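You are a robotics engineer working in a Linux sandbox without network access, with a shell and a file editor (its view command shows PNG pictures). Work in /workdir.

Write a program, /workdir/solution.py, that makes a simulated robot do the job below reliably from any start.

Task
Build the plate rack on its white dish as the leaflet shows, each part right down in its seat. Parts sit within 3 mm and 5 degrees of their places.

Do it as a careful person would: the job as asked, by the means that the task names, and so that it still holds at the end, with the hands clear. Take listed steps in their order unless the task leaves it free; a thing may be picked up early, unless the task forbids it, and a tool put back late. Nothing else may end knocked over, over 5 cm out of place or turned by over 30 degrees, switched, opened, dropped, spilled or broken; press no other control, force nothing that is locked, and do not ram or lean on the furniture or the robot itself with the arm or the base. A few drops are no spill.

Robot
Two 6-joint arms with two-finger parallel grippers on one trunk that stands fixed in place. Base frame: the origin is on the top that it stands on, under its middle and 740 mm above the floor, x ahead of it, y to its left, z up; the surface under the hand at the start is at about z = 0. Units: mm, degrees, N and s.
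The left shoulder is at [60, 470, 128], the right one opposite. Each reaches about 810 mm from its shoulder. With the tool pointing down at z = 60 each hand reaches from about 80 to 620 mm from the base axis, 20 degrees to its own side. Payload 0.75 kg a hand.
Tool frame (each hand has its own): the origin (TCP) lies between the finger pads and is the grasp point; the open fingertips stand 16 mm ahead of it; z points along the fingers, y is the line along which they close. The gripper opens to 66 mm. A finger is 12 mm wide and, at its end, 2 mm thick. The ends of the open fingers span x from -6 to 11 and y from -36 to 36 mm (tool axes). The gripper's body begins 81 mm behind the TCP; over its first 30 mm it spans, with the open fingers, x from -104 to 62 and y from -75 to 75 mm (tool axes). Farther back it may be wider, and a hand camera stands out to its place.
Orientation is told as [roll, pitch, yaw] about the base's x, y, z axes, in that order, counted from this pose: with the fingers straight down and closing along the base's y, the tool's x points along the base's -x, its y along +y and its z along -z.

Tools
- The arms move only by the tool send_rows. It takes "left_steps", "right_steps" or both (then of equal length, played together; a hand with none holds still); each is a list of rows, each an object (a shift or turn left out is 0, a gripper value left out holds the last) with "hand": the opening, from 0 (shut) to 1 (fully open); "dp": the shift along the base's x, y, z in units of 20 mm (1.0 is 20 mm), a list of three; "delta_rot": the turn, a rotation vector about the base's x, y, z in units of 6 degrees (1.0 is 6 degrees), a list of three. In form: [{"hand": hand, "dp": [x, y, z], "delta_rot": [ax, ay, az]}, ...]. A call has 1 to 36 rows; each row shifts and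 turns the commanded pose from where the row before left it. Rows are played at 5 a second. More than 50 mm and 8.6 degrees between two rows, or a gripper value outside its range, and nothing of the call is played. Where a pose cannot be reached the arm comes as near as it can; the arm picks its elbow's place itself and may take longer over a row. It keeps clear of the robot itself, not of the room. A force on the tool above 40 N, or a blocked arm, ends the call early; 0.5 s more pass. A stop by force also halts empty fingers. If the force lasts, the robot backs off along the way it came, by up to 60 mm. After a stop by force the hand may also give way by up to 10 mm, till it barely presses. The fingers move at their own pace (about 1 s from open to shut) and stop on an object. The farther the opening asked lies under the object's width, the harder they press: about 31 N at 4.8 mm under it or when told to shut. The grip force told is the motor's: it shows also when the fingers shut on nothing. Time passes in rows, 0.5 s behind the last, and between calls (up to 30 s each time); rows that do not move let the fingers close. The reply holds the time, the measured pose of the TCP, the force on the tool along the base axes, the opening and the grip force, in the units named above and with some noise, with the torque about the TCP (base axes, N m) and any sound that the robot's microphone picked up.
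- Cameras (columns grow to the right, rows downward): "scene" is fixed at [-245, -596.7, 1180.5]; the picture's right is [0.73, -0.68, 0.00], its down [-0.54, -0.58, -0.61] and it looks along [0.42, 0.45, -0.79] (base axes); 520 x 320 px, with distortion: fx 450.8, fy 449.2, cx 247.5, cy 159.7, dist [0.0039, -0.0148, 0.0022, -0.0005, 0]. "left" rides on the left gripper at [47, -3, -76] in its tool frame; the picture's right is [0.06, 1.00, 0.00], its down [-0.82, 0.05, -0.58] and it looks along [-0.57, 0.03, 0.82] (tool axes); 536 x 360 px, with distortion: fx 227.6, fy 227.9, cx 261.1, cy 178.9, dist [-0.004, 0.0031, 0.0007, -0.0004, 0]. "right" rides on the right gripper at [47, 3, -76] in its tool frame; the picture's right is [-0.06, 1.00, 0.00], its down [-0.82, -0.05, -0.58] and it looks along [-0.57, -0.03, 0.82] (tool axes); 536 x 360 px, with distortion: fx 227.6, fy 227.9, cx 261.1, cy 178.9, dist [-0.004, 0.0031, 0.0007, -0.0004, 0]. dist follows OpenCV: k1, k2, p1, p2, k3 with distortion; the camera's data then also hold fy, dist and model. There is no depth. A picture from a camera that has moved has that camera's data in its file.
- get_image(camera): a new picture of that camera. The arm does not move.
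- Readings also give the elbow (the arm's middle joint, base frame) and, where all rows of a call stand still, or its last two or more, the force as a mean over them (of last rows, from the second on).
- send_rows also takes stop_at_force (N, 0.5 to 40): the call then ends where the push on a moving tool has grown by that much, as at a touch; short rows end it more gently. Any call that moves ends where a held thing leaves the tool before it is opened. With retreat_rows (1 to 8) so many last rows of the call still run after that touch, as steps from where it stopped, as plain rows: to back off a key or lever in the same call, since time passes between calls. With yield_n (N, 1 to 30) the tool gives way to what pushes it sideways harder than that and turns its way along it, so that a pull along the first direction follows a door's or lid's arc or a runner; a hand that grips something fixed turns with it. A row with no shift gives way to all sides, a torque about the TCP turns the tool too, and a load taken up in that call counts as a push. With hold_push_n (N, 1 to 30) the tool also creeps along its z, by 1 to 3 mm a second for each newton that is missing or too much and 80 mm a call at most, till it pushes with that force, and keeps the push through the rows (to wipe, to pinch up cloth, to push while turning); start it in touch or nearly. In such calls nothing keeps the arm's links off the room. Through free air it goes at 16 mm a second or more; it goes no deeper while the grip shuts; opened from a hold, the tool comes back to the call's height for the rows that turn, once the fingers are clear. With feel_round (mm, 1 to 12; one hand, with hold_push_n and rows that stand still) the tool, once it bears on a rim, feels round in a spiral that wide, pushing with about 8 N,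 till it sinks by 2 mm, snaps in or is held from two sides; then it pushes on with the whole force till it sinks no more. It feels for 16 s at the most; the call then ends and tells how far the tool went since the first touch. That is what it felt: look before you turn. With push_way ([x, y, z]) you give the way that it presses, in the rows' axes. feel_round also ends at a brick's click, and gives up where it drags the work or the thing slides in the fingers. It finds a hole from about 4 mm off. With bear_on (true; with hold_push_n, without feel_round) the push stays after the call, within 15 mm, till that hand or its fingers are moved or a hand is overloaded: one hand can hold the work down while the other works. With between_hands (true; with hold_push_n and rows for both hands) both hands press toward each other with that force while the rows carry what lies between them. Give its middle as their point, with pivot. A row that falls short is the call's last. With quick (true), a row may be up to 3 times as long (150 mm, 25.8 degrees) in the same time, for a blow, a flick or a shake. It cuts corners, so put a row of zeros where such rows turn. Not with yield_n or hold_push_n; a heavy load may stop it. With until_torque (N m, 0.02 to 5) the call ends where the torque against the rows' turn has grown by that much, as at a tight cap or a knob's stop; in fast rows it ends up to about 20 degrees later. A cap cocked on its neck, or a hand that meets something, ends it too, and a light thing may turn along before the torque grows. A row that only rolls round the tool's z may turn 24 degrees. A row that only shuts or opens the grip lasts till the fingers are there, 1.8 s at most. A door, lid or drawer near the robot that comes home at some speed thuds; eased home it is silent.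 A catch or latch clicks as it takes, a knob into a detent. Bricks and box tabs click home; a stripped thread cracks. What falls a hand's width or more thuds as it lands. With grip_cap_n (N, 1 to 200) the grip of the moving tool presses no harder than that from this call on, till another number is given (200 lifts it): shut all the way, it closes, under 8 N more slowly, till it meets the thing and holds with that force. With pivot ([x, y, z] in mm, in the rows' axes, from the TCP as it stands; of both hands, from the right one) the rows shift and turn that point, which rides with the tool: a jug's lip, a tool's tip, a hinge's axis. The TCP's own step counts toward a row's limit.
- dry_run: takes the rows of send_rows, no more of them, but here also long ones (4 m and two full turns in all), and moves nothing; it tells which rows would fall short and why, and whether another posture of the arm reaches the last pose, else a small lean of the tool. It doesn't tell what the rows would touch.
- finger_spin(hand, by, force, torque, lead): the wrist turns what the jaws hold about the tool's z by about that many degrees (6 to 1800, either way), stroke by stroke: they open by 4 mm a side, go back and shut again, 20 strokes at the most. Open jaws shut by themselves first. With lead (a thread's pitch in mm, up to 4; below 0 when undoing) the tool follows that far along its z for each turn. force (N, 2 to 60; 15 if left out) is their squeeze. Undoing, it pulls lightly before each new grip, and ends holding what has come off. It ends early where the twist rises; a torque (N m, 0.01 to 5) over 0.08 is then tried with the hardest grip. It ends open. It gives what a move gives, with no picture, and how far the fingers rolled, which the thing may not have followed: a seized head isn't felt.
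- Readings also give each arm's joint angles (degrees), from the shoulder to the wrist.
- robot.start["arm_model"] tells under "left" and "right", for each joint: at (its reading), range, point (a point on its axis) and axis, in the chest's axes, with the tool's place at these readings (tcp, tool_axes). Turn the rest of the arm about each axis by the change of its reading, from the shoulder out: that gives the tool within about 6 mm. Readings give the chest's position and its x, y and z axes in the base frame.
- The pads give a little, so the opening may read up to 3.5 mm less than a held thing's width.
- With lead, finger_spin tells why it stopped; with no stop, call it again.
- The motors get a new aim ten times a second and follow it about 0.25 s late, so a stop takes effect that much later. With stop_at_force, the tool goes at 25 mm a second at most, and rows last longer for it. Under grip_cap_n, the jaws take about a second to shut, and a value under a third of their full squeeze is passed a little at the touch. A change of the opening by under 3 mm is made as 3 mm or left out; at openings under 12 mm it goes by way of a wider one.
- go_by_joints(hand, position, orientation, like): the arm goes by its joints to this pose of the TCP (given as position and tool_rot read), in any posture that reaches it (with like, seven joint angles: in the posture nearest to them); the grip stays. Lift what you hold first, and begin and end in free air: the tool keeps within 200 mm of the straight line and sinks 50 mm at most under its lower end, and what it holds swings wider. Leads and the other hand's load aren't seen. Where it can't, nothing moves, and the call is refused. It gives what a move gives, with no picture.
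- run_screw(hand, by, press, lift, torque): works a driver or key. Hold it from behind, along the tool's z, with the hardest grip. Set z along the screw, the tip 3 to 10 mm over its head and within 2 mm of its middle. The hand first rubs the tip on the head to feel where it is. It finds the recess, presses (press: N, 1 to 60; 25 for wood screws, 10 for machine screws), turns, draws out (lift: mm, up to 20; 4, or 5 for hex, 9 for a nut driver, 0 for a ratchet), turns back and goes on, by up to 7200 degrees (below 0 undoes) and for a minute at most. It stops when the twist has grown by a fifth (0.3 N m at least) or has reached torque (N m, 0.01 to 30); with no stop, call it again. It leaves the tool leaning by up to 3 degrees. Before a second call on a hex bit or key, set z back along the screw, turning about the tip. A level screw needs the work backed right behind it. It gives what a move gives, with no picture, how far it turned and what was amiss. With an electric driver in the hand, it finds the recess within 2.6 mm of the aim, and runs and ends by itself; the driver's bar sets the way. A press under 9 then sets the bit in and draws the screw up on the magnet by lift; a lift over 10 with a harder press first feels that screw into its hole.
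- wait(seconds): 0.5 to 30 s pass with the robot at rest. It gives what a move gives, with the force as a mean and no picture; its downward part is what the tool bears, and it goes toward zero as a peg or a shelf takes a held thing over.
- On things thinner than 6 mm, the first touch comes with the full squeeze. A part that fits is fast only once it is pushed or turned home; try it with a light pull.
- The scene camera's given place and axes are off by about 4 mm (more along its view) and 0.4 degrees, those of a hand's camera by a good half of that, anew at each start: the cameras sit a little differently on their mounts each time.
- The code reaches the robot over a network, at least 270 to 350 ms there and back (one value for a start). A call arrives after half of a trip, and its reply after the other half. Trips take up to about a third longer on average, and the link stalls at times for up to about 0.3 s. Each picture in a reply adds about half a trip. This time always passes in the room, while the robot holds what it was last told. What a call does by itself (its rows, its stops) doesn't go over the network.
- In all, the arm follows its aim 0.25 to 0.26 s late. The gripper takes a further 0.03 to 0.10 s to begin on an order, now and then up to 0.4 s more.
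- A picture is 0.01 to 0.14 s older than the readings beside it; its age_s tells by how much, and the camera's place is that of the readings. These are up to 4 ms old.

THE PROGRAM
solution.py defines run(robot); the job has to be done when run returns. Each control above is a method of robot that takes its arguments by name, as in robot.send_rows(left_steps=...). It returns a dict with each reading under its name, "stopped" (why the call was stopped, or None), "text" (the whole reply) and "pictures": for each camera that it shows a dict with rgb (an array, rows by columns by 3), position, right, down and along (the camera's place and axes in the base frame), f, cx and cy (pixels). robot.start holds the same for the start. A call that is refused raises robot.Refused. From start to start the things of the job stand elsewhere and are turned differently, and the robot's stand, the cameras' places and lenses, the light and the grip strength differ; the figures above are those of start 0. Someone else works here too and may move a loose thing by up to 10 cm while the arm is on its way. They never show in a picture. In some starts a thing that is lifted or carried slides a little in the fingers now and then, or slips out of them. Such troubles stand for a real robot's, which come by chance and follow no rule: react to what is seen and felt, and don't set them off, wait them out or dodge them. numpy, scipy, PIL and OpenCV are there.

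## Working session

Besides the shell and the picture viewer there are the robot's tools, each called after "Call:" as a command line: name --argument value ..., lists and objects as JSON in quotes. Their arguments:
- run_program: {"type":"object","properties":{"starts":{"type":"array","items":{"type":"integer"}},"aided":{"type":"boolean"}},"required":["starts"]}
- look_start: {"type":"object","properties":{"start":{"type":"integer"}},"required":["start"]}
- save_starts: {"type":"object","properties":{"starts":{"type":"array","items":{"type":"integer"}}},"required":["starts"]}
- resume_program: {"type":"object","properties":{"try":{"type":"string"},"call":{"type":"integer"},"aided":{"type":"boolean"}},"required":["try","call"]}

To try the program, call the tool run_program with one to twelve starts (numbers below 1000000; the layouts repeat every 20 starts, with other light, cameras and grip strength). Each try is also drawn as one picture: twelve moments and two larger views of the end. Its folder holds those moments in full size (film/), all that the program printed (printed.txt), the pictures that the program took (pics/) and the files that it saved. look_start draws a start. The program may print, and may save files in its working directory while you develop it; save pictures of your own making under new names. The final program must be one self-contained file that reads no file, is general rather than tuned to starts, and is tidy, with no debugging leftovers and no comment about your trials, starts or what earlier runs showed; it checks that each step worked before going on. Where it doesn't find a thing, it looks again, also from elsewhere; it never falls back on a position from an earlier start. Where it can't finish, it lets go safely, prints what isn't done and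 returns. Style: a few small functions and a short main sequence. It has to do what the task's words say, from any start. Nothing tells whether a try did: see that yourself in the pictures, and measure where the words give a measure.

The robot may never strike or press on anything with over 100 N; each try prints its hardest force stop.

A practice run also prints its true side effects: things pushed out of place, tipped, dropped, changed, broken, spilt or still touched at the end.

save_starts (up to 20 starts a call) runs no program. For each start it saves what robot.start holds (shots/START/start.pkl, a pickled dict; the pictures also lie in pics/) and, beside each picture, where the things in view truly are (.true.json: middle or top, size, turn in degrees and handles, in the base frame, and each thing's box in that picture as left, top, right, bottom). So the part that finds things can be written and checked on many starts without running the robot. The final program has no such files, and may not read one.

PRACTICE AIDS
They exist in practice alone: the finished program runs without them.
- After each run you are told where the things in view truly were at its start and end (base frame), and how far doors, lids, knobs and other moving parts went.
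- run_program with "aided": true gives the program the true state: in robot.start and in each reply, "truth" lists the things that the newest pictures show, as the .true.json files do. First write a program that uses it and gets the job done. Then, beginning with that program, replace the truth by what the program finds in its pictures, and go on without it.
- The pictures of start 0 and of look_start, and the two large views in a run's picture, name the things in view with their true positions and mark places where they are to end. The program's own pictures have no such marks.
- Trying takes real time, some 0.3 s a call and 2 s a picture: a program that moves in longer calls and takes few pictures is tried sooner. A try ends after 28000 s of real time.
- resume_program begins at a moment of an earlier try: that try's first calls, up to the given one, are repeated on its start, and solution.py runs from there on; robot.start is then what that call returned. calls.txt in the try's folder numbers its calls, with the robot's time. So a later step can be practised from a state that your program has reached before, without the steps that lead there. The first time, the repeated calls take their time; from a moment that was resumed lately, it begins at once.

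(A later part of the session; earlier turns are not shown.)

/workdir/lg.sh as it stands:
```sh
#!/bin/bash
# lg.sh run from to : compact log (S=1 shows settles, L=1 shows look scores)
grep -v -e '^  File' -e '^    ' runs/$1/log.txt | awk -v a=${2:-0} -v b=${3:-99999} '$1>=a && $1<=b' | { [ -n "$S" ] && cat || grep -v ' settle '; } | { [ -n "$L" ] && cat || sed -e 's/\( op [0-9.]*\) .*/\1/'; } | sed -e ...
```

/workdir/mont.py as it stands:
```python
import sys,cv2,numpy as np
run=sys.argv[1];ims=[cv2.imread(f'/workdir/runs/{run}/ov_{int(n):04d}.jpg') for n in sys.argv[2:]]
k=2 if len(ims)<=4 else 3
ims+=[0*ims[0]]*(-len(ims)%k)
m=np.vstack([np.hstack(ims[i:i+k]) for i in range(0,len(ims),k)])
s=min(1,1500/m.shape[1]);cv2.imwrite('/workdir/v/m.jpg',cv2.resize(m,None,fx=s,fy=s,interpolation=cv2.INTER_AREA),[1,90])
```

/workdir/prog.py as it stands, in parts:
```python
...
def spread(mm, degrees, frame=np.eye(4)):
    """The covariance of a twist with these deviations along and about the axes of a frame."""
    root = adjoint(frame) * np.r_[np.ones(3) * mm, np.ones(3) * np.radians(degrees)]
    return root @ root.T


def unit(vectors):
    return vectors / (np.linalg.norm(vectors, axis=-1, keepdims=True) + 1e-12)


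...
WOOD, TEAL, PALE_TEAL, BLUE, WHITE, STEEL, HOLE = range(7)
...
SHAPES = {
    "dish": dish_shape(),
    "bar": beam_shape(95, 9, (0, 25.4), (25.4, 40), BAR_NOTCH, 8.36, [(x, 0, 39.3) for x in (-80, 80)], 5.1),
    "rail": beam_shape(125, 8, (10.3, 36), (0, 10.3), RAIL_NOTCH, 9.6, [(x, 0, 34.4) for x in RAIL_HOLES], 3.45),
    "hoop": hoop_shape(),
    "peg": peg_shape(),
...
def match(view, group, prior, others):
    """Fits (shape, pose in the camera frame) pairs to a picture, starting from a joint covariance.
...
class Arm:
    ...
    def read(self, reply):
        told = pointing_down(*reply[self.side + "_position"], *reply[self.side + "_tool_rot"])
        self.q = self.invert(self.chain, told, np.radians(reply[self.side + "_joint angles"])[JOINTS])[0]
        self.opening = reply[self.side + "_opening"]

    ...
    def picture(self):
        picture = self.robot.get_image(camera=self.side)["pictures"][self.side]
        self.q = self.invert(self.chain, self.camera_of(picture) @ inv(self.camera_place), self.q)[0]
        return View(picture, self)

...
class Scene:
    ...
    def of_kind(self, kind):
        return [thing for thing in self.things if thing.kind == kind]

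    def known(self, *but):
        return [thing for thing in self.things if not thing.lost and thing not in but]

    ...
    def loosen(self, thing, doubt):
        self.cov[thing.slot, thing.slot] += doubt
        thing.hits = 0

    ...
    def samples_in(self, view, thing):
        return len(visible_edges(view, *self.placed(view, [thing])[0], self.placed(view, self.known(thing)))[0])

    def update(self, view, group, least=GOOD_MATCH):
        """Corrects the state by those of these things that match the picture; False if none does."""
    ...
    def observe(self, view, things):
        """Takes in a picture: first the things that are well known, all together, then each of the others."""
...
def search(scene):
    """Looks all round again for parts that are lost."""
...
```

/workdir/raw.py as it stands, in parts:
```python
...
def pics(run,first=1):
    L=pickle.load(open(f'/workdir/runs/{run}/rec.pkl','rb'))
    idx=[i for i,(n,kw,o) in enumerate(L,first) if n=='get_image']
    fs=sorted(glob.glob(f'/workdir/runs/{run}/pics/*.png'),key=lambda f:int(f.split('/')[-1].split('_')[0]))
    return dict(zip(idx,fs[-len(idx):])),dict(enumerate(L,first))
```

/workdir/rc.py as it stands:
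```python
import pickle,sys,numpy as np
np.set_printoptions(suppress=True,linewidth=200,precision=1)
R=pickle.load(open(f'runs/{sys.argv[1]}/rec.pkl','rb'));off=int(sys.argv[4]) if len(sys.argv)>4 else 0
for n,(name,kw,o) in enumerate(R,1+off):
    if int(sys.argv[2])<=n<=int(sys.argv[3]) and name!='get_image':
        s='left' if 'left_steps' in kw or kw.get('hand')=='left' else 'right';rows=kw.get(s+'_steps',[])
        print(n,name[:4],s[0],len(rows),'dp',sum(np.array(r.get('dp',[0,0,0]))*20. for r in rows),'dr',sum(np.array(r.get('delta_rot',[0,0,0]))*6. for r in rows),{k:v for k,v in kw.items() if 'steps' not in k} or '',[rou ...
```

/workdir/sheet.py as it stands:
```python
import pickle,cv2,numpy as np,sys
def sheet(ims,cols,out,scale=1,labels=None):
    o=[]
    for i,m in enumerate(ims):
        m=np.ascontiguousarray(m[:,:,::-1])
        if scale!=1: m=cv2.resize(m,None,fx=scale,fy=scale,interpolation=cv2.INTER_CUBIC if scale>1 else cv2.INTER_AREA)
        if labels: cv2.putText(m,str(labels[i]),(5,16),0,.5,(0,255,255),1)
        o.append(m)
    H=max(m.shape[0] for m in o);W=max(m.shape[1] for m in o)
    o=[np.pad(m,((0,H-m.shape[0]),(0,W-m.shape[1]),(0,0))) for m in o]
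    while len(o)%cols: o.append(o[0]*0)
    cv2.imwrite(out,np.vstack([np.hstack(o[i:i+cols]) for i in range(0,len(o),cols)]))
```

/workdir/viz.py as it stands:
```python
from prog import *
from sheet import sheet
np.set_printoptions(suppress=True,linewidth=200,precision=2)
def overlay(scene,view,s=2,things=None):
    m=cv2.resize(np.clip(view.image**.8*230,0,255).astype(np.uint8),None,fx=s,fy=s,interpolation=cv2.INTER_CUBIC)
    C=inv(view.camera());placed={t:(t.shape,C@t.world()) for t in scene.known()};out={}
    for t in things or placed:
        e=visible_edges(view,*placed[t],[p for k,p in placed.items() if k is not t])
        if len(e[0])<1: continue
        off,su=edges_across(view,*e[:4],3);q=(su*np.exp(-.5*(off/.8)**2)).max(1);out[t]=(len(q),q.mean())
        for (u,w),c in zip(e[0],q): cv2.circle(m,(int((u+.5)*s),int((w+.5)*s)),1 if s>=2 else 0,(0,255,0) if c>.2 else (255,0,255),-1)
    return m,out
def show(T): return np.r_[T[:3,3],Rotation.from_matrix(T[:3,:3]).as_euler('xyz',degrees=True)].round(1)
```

```bash
cd /workdir; python rc.py 016_start3 61 63;  L=1 ./lg.sh 016_start1 283 341 | cut -c1-300; python - <<'E'
import cv2,numpy as np
ims=[cv2.imread(f'/workdir/runs/{r}/ov_{n:04d}.jpg') for r,n in (('016_start3',60),('016_start3',64),('016_start1',285),('016_start1',288))]
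m=np.vstack([np.hstack(ims[:2]),np.hstack(ims[2:])]);cv2.imwrite('v/m.jpg',cv2.resize(m,None,fx=.7,fy=.7,interpolation=cv2.INTER_AREA))
E
```

```text
61 send l 5 dp [ 5.3 -1.1  4.4] dr [ 0.2 -0.9  0.3]   -> [420.9, 313.3, 53.5] [0.5, -11.5, -88.4] F [-1.7, 0.3, -0.3] 34.0 169.6 
62 send l 3 dp [0. 0. 0.] dr [0. 0. 0.]  [0] -> [421.1, 313.9, 53.6] [0.6, -11.4, -88.4] F [-1.2, 0.3, 0.4] 17.4 171.4 
63 send l 12 dp [-1.5  0.5 54.5] dr [-0.4 -1.  -0.2]   -> [420.1, 312.5, 99.9] [0.7, -11.4, -88.6] F [-0.3, 0.1, -2.1] 17.0 174.7 
283 601 look l [301 76.9 197.1 -152.9 -0.2 -180 ] op 66.0 dis?:169/0.15 cup:91/0.42 rai:102/0.43 rai:117/0.53 bar:54/0.52 bar:71/0.19 hoo:67/0.26 hoo:64/0.30 hoo:62/0.30 hoo:87/0.32  hoop [301.3 54.6 52.2 0.6 0
283 601 confirm 1.1 -1.2
283 601 === fill 8 hoop
283 601 > pick
285 606 look l [283 244.6 161 -155.3 0.2 -179.5] op 66.0 dis?:112/0.09 hoo:181/0.51 rai:124/0.40 rai:133/0.32 bar:50/0.55 bar:106/0.46 hoo:54/0.25 hoo:64/0.25  hoop [287.1 219 19.6 -0.4 0 -178.6] dish: [-13.8 2
288 611 look l [286.7 229.5 140.6 -155.4 -0.6 -178.8] op 21.3 dis?:85/0.13 hoo:160/0.48 rai:104/0.36 rai:114/0.33 bar:51/0.63 bar:45/0.52 hoo:48/0.23  hoop [287.3 218.9 19.6 -0.4 0 -178.6] dish: [-13.8 218.3 3 
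288 611 TROUBLE in pick the hoop is not seen where it should be
313 674 === fill 8 hoop
313 674 > pick
317 693 look l [286.7 427.7 159.2 -155 -0.3 179.5] op 65.9 dis?:63/0.03 hoo:324/0.53 rai:62/0.32 bar:72/0.45 hoo:61/0.37  hoop [285.7 405.1 19.6 0.5 -0.1 180 ] dish: [-15.2 404.9 2.8 0.6 -0.1 -180 ] true [291 4
320 697 look l [284.8 417.5 140.6 -154.3 -0.1 179.9] op 21.6 dis?:68/0.02 hoo:259/0.55 rai:61/0.34 bar:81/0.46 hoo:53/0.37  hoop [285.6 405.1 19.7 0.5 -0.1 -180 ] dish: [-15.3 404.9 2.8 0.6 -0.1 -179.9] true [2
322 700 look l [284.8 409.6 123.4 -154.3 -0.2 -179.9] op 21.6 dis?:67/0.02 hoo:226/0.55 rai:56/0.35 bar:78/0.47 hoo:59/0.32  hoop [285.7 405.1 19.8 0.4 -0.1 180 ] dish: [-15.2 405 2.9 0.5 -0 -180 ] true [291 40
325 706 look l [283.3 408.3 168.7 -154.1 0.1 180 ] op 4.5 dis?:80/0.03 hoo:314/0.56 rai:70/0.35 rai:48/0.32 bar:92/0.37 hoo:50/0.32  hoop held [-1.9 42.9 93.4 -153.8 0.2 -179.7] dish: [-15.6 406.2 49.1 0.3 -0.4
325 706 > insert
327 711 look l [299.8 88.3 197.3 -154.2 -0.4 -179.5] op 4.5 dis?:140/0.17 hoo:57/0.44 peg:51/0.47 cup:71/0.42 rai:126/0.42 rai:103/0.41 bar?:63/0.21 hoo:51/0.15 hoo:71/0.30 hoo:70/0.35 hoo:59/0.30  hoop held [-
329 714 look l [299.4 88 186.3 -154 0.4 -179.1] op 4.5 dis?:87/0.12 hoo:54/0.43 peg:47/0.43 cup:53/0.46 rai:129/0.42 rai:89/0.41 bar:60/0.23 hoo:34/0.24 hoo:74/0.26 hoo:57/0.36 hoo:57/0.26  hoop held [-0.6 41.9
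331 717 look l [298.8 87.2 182.3 -154.2 0.5 -178.5] op 4.5 dis?:89/0.08 hoo:56/0.42 peg:48/0.43 rai:123/0.40 rai:80/0.41 bar?:80/0.17 hoo:34/0.26 hoo:77/0.26 hoo:43/0.31 hoo:57/0.23  hoop held [-0.5 41.6 91.9 -
334 723 look l [298.6 88.4 165.3 -154.3 1.1 -178.4] op 4.5 dis:85/0.20 hoo:51/0.38 rai:93/0.38 rai:67/0.44 bar?:78/0.18 hoo:25/0.26 hoo:49/0.29 hoo:58/0.31 hoo:55/0.25  hoop held [-0.3 41.6 92 -154.4 -1.5 -179.
334 723 entered [-0 0.4 10.8] 20.5
336 729 lowered [-0.2 -0.5 0.4]
337 729 look l [298.2 87.5 155.5 -154.3 1.1 -178.3] op 4.5 dis:79/0.25 hoo:48/0.39 rai:72/0.31 rai:65/0.46 bar:50/0.58 bar?:80/0.19 hoo:25/0.30 hoo:51/0.28 hoo:53/0.29 hoo:53/0.27  hoop held [0.1 42 91.8 -154.2
337 729 after lower [1 1.4]
337 729 > let_go
340 736 > confirm
341 736 look l [298 108.6 194.9 -154.7 0.6 -177.4] op 66.0 dis?:90/0.09 hoo:96/0.43 rai:125/0.44 rai:83/0.42 bar:48/0.50 hoo:90/0.27 hoo:54/0.29 hoo:72/0.25  hoop [300.9 86 53.6 -0 -0 0.4] dish: [0.4 84.9 37.2 
341 736 TROUBLE in confirm the hoop is not seen where it should be
```

View /workdir/v/m.jpg

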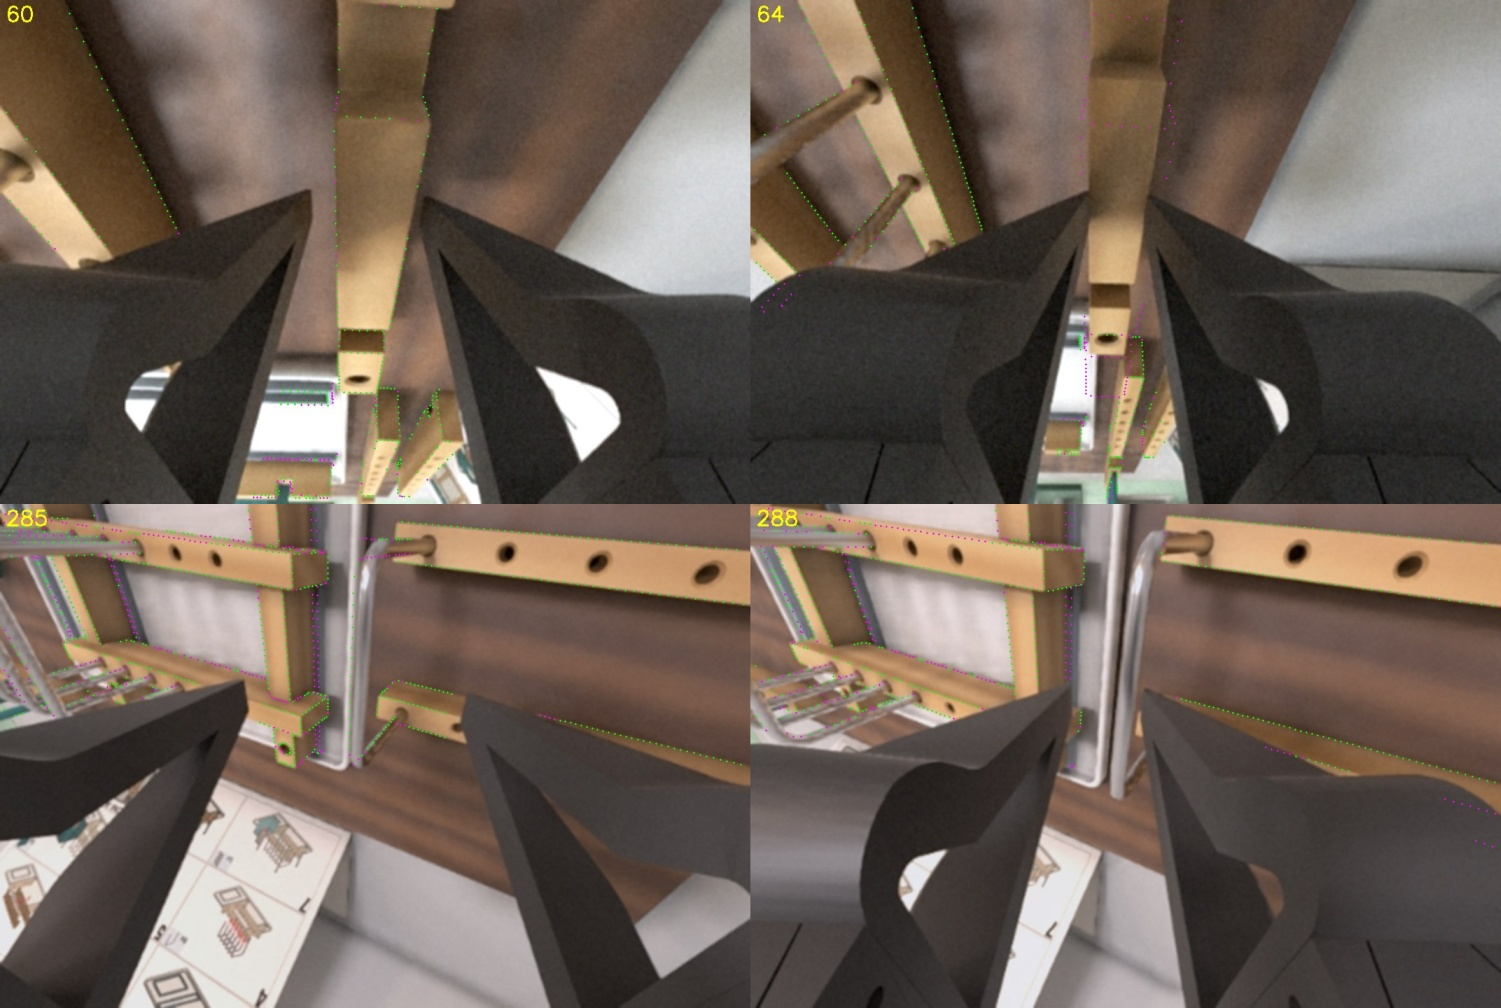

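```bash
cd /workdir; cat > rp.py <<'E'
from viz import *
import prog,pickle,raw,json,sys
class Stub:
    def __init__(s,run,first=1):
        s.P,s.L=raw.pics(run,first);s.n=0
    def get_image(s,camera):
        p=dict(s.L[s.n][2]['pictures'][camera]);p['rgb']=cv2.imread(s.P[s.n])[:,:,::-1].copy();return {'pictures':{camera:p}}
    def at(s,scene,n):
        s.n=n;side=s.L[n][1]['camera'];arm=[a for a in scene.arms if a.side==side][0];arm.robot=s
        k=max(k for k in s.L if k<n and s.L[k][0]!='get_image');arm.read(s.L[k][2]);return arm
def load(run,n):
    sc,seats,k=pickle.load(open(f'/workdir/runs/{run}/snap_{n:04d}.pkl','rb'))
    for t in sc.things: t.shape=SHAPES[t.kind]
    return sc,seats,k
E
cat > t9.py <<'E'
from rp import *
sc,seats,k=load('016_start1',283);R=Stub('016_start1')
part=min(sc.of_kind('hoop'),key=lambda t:abs(t.T[1,3]-220))
_g=prog.grade
def g(scores,shifts):
    share=unit(shifts[:,:3])**2;share/=share.max(axis=0)+.01
    print('  n',len(scores),round(scores.mean(),2),(scores@share/share.sum(0)),share.sum(0));return _g(scores,shifts)
for n in(285,288):
    arm=R.at(sc,n);sc.loosen(part,spread((2,2,0),(0,0,2)));v=arm.picture();sc.observe(v,sc.known(part));prog.grade=g;print(n,sc.samples_in(v,part),sc.update(v,[part]));prog.grade=_g
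print(arm.white)
cv2.imwrite('v/m.jpg',np.hstack([cv2.resize((np.clip(v.image,0,1)*255).astype(np.uint8)[:,:,::-1],None,fx=1.4,fy=1.4),cv2.resize((v.colours[BLUE]*255).astype(np.uint8)[:,:,None].repeat(3,2),None,fx=1.4,fy=1.4)]))
E
python t9.py
```

```text
  n 64 0.26 [0.17 0.33 0.35] [30.85 35.34 14.67]
285 61 True
  n 56 0.26 [0.11 0.4  0.51] [28.06 28.46 13.46]
288 53 False
[254. 254. 236.]
```

View /workdir/v/m.jpg

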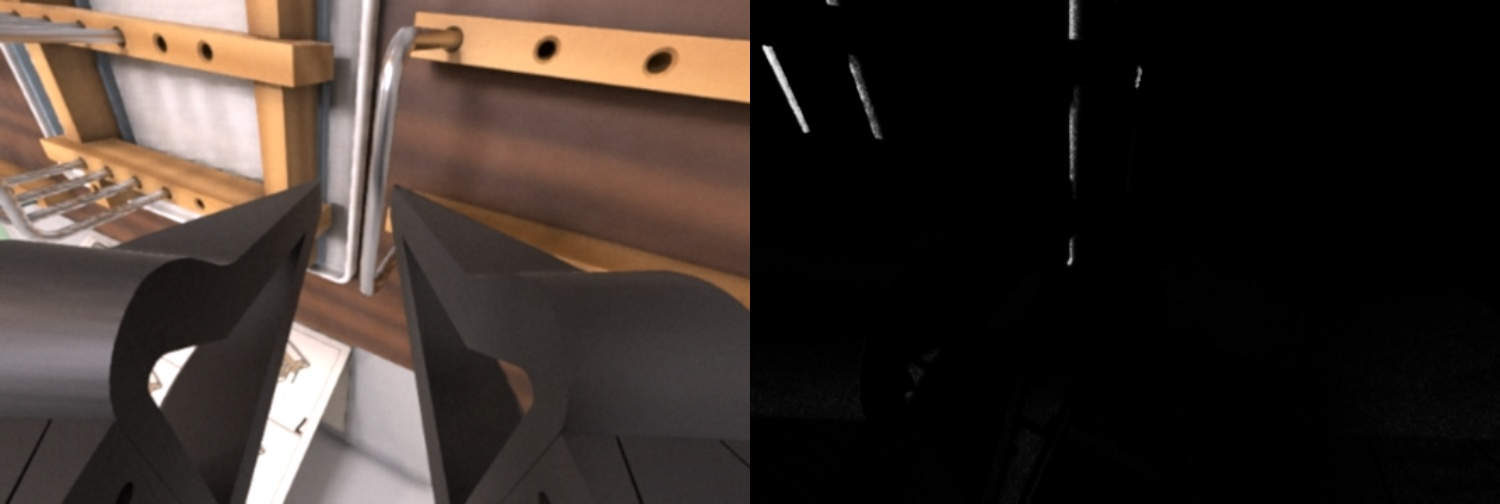

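```bash
cd /workdir; W=260 ./lg.sh 016_start1 334 341 | cut -c1-250; grep -n "TROUBLE" runs/016_start6/log.txt runs/016_start4/log.txt | cut -c1-140; for s in 1 2 4 5 6 8 9; do echo S$s; grep -B1 " confirm [0-9]" runs/016_start$s/log.txt | grep -v '^--' | paste - - | sed -e 's/  */ /g' -e 's/\[ /[/g' | awk '{k=$3; match($0,/true.*err \[[^]]*\]/); t=substr($0,RSTART,RLENGTH); sub(/yaw [-0-9.]* /,"",t); if(k=="hoop") print $1,t,"conf",$(NF-1),$NF}' | sed -e 's/\. / /g' -e 's/true //' | tr '\n' ';' ; echo; done
```

```text
334 723 look l [298.6 88.4 165.3 -154.3 1.1 -178.4] op 4.5  hoop held [-0.3 41.6 92 -154.4 -1.5 -179.1] dish: [0.3 85.3 48 -0.2 -0.2 0.1] true [303 114 123] yaw -93.0 tilt 41 err [2.7 -28.5 -9.6]
334 723 entered [-0 0.4 10.8] 20.5
336 729 lowered [-0.2 -0.5 0.4]
337 729 look l [298.2 87.5 155.5 -154.3 1.1 -178.3] op 4.5  hoop held [0.1 42 91.8 -154.2 -2.1 -179.2] dish: [-0.5 84.5 38.2 0 0.5 0 ] true [306 54 103] yaw -90.0 tilt 0 err [-0.6 30.5 0.5]
337 729 after lower [1 1.4]
337 729 > let_go
340 736 > confirm
341 736 look l [298 108.6 194.9 -154.7 0.6 -177.4] op 66.0  hoop [300.9 86 53.6 -0 -0 0.4] dish: [0.4 84.9 37.2 -0.1 -0 0.4] true [306 54 103] yaw -90.0 tilt 0 err [-0.2 30.9 -0.4]
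341 736 TROUBLE in confirm the hoop is not seen where it should be
runs/016_start6/log.txt:422: 300   628 TROUBLE in confirm the hoop is 3.1 mm beside and 0.0 mm above its seat
runs/016_start6/log.txt:435: 307   639 TROUBLE in pick the hoop is not seen where it should be
runs/016_start4/log.txt:241: 185   425 TROUBLE in confirm the hoop is 3.5 mm beside and -1.0 mm above its seat
runs/016_start4/log.txt:325: 237   518 TROUBLE in confirm the hoop is 3.9 mm beside and -0.9 mm above its seat
runs/016_start4/log.txt:411: 290   616 TROUBLE in confirm the hoop is 3.7 mm beside and -1.1 mm above its seat
S1
207 [305 -35 103.] tilt 0 err [1 -0.4 -1 ] conf 0.4 -0.4;234 [306 -5 103.] tilt 0 err [0.1 -0.5 -1.2] conf 0.7 -0.7;259 [305 25 103.] tilt 0 err [0.9 -0.5 -0.9] conf 0.4 -0.5;283 [306 54 103.] tilt 0 err [0.2 -0.2 -1.8] conf 1.1 -1.2;
S2
174 [306 -35 103.] tilt 0 err [-0.1 -1.4 -0.9] conf 0.8 -0.6;198 [305 -5 103.] tilt 0 err [0.6 -1.1 -1.2] conf 0.6 -1.0;222 [306 24 103.] tilt 0 err [-0.3 -0.3 -1.4] conf 0.8 -1.1;251 [305 55 103.] tilt 0 err [0.3 -0.7 -0.7] conf 0.3 -0.6;278 [305 84 103.] tilt 0 err [0.6 -0.3 -1.2] conf 0.8 -1.1;309 [305 113 103.] tilt 3 err [0.5 -1.2 -0.5] conf 2.6 -0.4;
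S4
158 [306 -37 103.] tilt 2 err [0.4 -0.7 -0.5] conf 1.9 -0.2;185 [307 -8 103.] tilt 4 err [-0.4 -1.3 -1.4] conf 3.5 -1.0;213 [306 -4 103.] tilt 2 err [0.1 -1.2 -1.2] conf 0.7 -0.7;237 [306 22 103.] tilt 4 err [0.2 -1.9 -1.5] conf 3.9 -0.9;264 [306 25 103.] tilt 0 err [0 -1.4 -0.9] conf 0.5 -0.4;290 [306 52 103.] tilt 4 err [0 -1.6 -1.6] conf 3.7 -1.1;314 [306 55 103.] tilt 0 err [0.2 -1.4 -1.1] conf 0.8 -0.6;339 [306 85 103.] tilt 0 err [-0.1 -1.3 -0.8] conf 0.6 -0.5;363 [306 114 103.] tilt 0 err [-0.1 -0.3 -0.8] conf 0.7 -0.3;
S5
166 [306 -35 103.] tilt 0 err [-0 -0.6 -0.6] conf 0.5 -0.3;192 [305 -5 103.] tilt 0 err [0.6 -0.8 -1.3] conf 0.7 -1.1;217 [306 25 103.] tilt 0 err [-0.3 -1.1 -1.7] conf 0.7 -1.5;243 [306 55 103.] tilt 0 err [-0.3 -0.8 -1.1] conf 0.6 -1.0;270 [305 85 103.] tilt 0 err [0.7 -1 -1 ] conf 0.7 -1.0;295 [306 115 103.] tilt 0 err [-0.5 -0.5 -0.4] conf 0.2 -0.4;
S6
165 [306 -35 103.] tilt 0 err [0.3 -1.1 -1.1] conf 0.6 -0.3;191 [306 -5 103.] tilt 0 err [0.4 -0.9 -1.6] conf 0.8 -0.9;222 [307 27 103.] tilt 2 err [-0.4 -3.4 -0.2] conf 1.0 0.4;249 [306 55 103.] tilt 0 err [0.3 -1 -1.2] conf 0.5 -0.8;275 [306 85 103.] tilt 0 err [0.4 -0.8 -0.5] conf 0.5 -0.3;300 [307 115 103.] tilt 0 err [-0.4 -3.5 -0.3] conf 3.1 0.0;
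S8
162 [306 -35 103.] tilt 0 err [-0.3 -1.1 -0.4] conf 0.7 0.1;186 [305 -5 103.] tilt 0 err [0.2 -1.2 -0.6] conf 0.7 -0.5;210 [305 25 103.] tilt 0 err [0.2 -1.1 -1.1] conf 0.7 -0.7;236 [305 55 103.] tilt 0 err [0.3 -0.8 -1 ] conf 0.6 -0.8;263 [306 86 103.] tilt 0 err [-0.6 -1.4 -1.2] conf 0.5 -1.0;289 [306 115 103.] tilt 0 err [-0.3 -0.5 -0.7] conf 0.5 -0.5;
S9
162 [306 -35 103.] tilt 0 err [-0 -0.7 -0.2] conf 0.5 -0.1;195 [306 -5 103.] tilt 0 err [-0.5 -0.9 -0.6] conf 0.7 -0.8;223 [306 25 103.] tilt 0 err [-0.6 -1 -1.2] conf 0.8 -1.0;247 [306 55 103.] tilt 0 err [-0.7 -1 -1.1] conf 0.8 -0.8;276 [306 85 103.] tilt 0 err [-0.7 -0.9 -1 ] conf 0.6 -1.0;300 [306 115 103.] tilt 0 err [-0.7 -0.5 -0.2] conf 0.2 -0.1;
```

```bash
cd /workdir; S=1 W=260 ./lg.sh 016_start1 325 334 | cut -c1-250; python mont.py 016_start1 325 327 331 334
```

```text
325 706 look l [283.3 408.3 168.7 -154.1 0.1 180 ] op 4.5  hoop held [-1.9 42.9 93.4 -153.8 0.2 -179.7] dish: [-15.6 406.2 49.1 0.3 -0.4 -0.2] true [290 404 115] yaw -90.0 tilt 1 err [-0.5 1.9 -0.6]
325 706 > insert
327 711 look l [299.8 88.3 197.3 -154.2 -0.4 -179.5] op 4.5  hoop held [-0.9 42.4 91.9 -153.9 -0.7 -179.6] dish: [-0.5 86.4 79.7 0.1 0.7 -0.2] true [303 115 155] yaw -95.0 tilt 41 err [2.6 -28.8 -9.9]
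327 711 settle [-0.8 1.9 10.6 -0.8 1 9.4]
328 714 settle [0.5 0.9 -1.3 0.5 0.6 -1.5]
329 714 look l [299.4 88 186.3 -154 0.4 -179.1] op 4.5  hoop held [-0.6 41.9 92 -154.3 -1.1 -179.3] dish: [0.1 85 68.8 -0.4 0.3 -0.2] true [303 114 144] yaw -94.0 tilt 41 err [2.8 -28.7 -9.8]
329 714 settle [-0.3 0.6 6.4 -0.3 -0.5 5.8]
330 717 settle [-0.3 -0.2 1.7 -0.3 -0.2 1.3]
331 717 look l [298.8 87.2 182.3 -154.2 0.5 -178.5] op 4.5  hoop held [-0.5 41.6 91.9 -154.4 -1.3 -179.1] dish: [-0.4 84.1 65.1 -0.3 0.2 0.1] true [303 114 140] yaw -93.0 tilt 41 err [2.3 -29.6 -9.6]
331 717 settle [-0.7 -0.6 2.5 -0.7 -1 2.1]
332 720 settle [-0.3 0.2 -1.5 -0.3 -0.2 -1.4]
334 723 look l [298.6 88.4 165.3 -154.3 1.1 -178.4] op 4.5  hoop held [-0.3 41.6 92 -154.4 -1.5 -179.1] dish: [0.3 85.3 48 -0.2 -0.2 0.1] true [303 114 123] yaw -93.0 tilt 41 err [2.7 -28.5 -9.6]
334 723 entered [-0 0.4 10.8] 20.5
```

View /workdir/v/m.jpg

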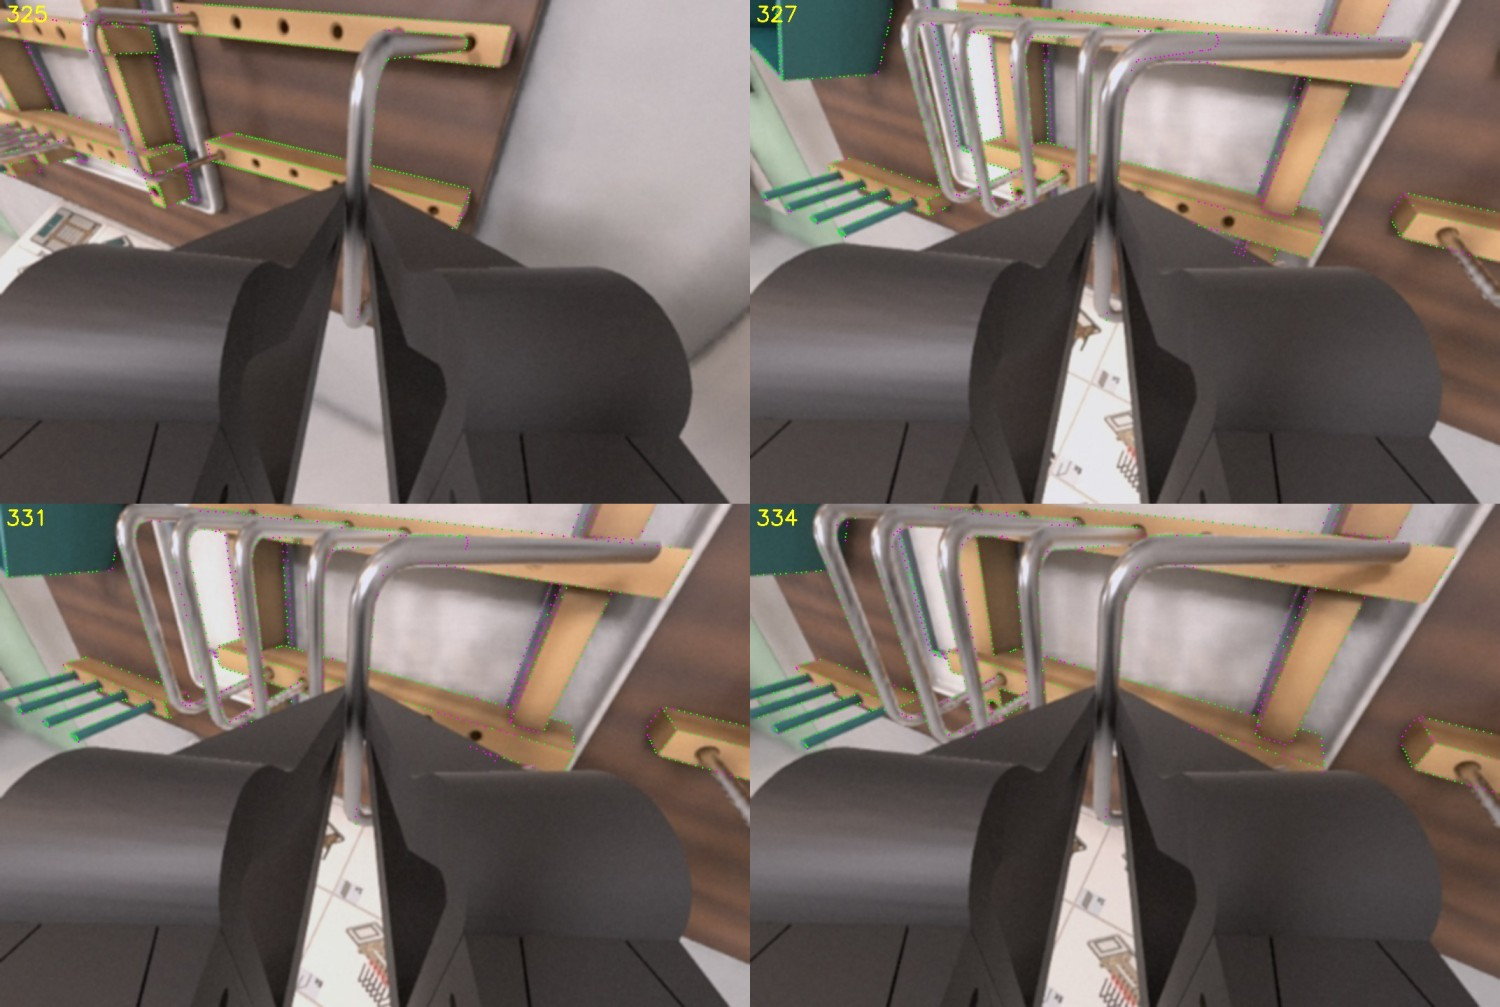

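```bash
cd /workdir; cat > ev.py <<'E'
# events in logs: slips (held pose jumps), moved things (truth jumps), big estimate errors
import sys,re,glob,pickle,numpy as np
np.set_printoptions(suppress=True,precision=1,linewidth=200)
num=lambda s:np.array([float(x) for x in re.findall(r'-?\d+\.?\d*',s)])
for d in sorted(glob.glob('/workdir/runs/%s_start*'%sys.argv[1]),key=lambda d:int(d.split('start')[-1])):
    out=[];last=None;free=None
    for l in open(d+'/log.txt'):
        m=re.match(r'\s*(\d+)\s+\d+\s+(bar|rail|hoop|peg|cup|divider) (held)?\s*(\[.*?\]) dish: (\[.*?\])(.*)',l)
        if '> pick' in l: last=None
        if not m: continue
        n,k,held,T,D,rest=m.groups();T=num(T);e=re.search(r'err (\[.*\])',rest)
        if e and np.abs(num(e.group(1))).max()>4: out.append('%s %s err %s'%(n,k,num(e.group(1))))
        if held:
            if last is not None:
                dd=T-last;dd[3:]=(dd[3:]+180)%360-180
                if np.abs(dd[:3]).max()>3 or np.abs(dd[3:]).max()>2.5: out.append('%s %s jump %s'%(n,k,dd))
            else: out.append('%s:%s'%(k[0],T[[0,2]].round().astype(int).tolist()))
            last=T
    print(d.split('/')[-1],' '.join(out).replace(', ',','))
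E
python ev.py 016; python - <<'E'
import pickle,glob,numpy as np,json
for d in sorted(glob.glob('/workdir/runs/016_start*')):
    s=int(d.split('start')[-1]);T0=json.load(open(f'/workdir/shots/{s}/pics/000_scene.true.json'))['things'];seen=set()
    for n,(name,kw,o) in enumerate(pickle.load(open(d+'/rec.pkl','rb')),1):
        tr=o.get('truth') or [];tr=tr['things'] if isinstance(tr,dict) else tr
        for x in tr:
            c=[y for y in T0 if y['name']==x['name']]
            if c and x['name'] in('cross bar','long rail','cutlery cup') and x['centre'][2]<c[0]['centre'][2]+2:
                e=min(np.linalg.norm(np.subtract(x['centre'],y['centre'])) for y in c)
                if e>4 and (x['name'],tuple(x['centre'])) not in seen: seen.add((x['name'],tuple(x['centre'])));print(s,n,x['name'],x['centre'],x['yaw'],round(e))
E
```

```text
016_start1 b:[5,33] b:[5,33] 101 bar jump [-0.9  0.   0.   0.1  2.6  0. ] r:[9,25] r:[17,25] h:[0,96] h:[-1,95] h:[-2,94] h:[-1,93] 285 hoop err [ 0.7 -6.  -0.6] 288 hoop err [ 0.7 -6.  -0.6] h:[-2,93] 327 hoop err [  2.6 -28.8  -9.9] 329 hoop err [  2.8 -28.7  -9.8] 331 hoop err [  2.3 -29.6  -9.6] 334 hoop err [  2.7 -28.5  -9.6] 337 hoop err [-0.6 30.5  0.5] 341 hoop err [-0.2 30.9 -0.4]
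016_start2 b:[4,34] b:[4,35] r:[11,26] r:[14,24] h:[-1,94] h:[-1,95] h:[0,94] h:[0,97] h:[-1,95] h:[0,96] p:[15,93] p:[16,93] p:[18,93] p:[16,93] p:[16,93] p:[17,94] c:[0,76] d:[-1,97]
016_start3 b:[7,35] 64 bar err [ 1.3 -2.2 20.7] b:[5,33]
016_start4 b:[6,34] b:[7,34] r:[11,27] r:[14,24] h:[-1,94] h:[-1,95] h:[0,96] h:[-1,93] h:[-1,94] h:[0,94] h:[0,92] h:[-2,94] 326 hoop err [ 0.3 -1.1 -4.1] 326 hoop jump [ 5.2  1.3 -0.8  1.  -3.3 -0.4] 328 hoop err [ 0.6 -1.7 -4.1] 331 hoop err [ 0.7 -1.  -4.1] 333 hoop err [ 0.4 -2.1 -4.4] 335 hoop err [ 0.6 -1.1 -4.8] h:[-1,92] p:[16,93] p:[19,94] 404 peg jump [-4.6 -0.2  1.1 -0.1  3.2  0. ] p:[17,94] p:[20,94] p:[16,93] p:[16,92] c:[0,75] 542 cup jump [ 0.5 -0.1  3.1 -0.1 -0.4 -0.1] d:[-1,97]
016_start5 b:[7,34] b:[7,34] r:[10,27] r:[15,24] h:[-2,94] h:[-1,94] h:[-2,96] h:[-1,93] h:[0,95] h:[-1,93] p:[18,93] p:[18,94]
016_start6 b:[6,35] b:[5,34] r:[10,26] r:[13,23] h:[-3,93] h:[0,97] h:[-1,94] h:[-1,94] h:[-1,94] h:[0,94] 305 hoop err [-0.6 -4.1 -0.2] 307 hoop err [-0.6 -4.1 -0.1]
016_start8 b:[7,34] b:[8,34] r:[11,28] r:[12,23] h:[-1,94] h:[0,95] h:[-3,93] h:[-2,94] h:[0,92] h:[0,92] p:[17,94] p:[18,97]
016_start9 b:[4,35] b:[7,33] r:[9,26] r:[14,24] h:[-2,93] h:[-1,94] h:[-2,93] h:[-3,94] h:[-1,93] h:[-2,93] p:[17,94] p:[16,95]
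```

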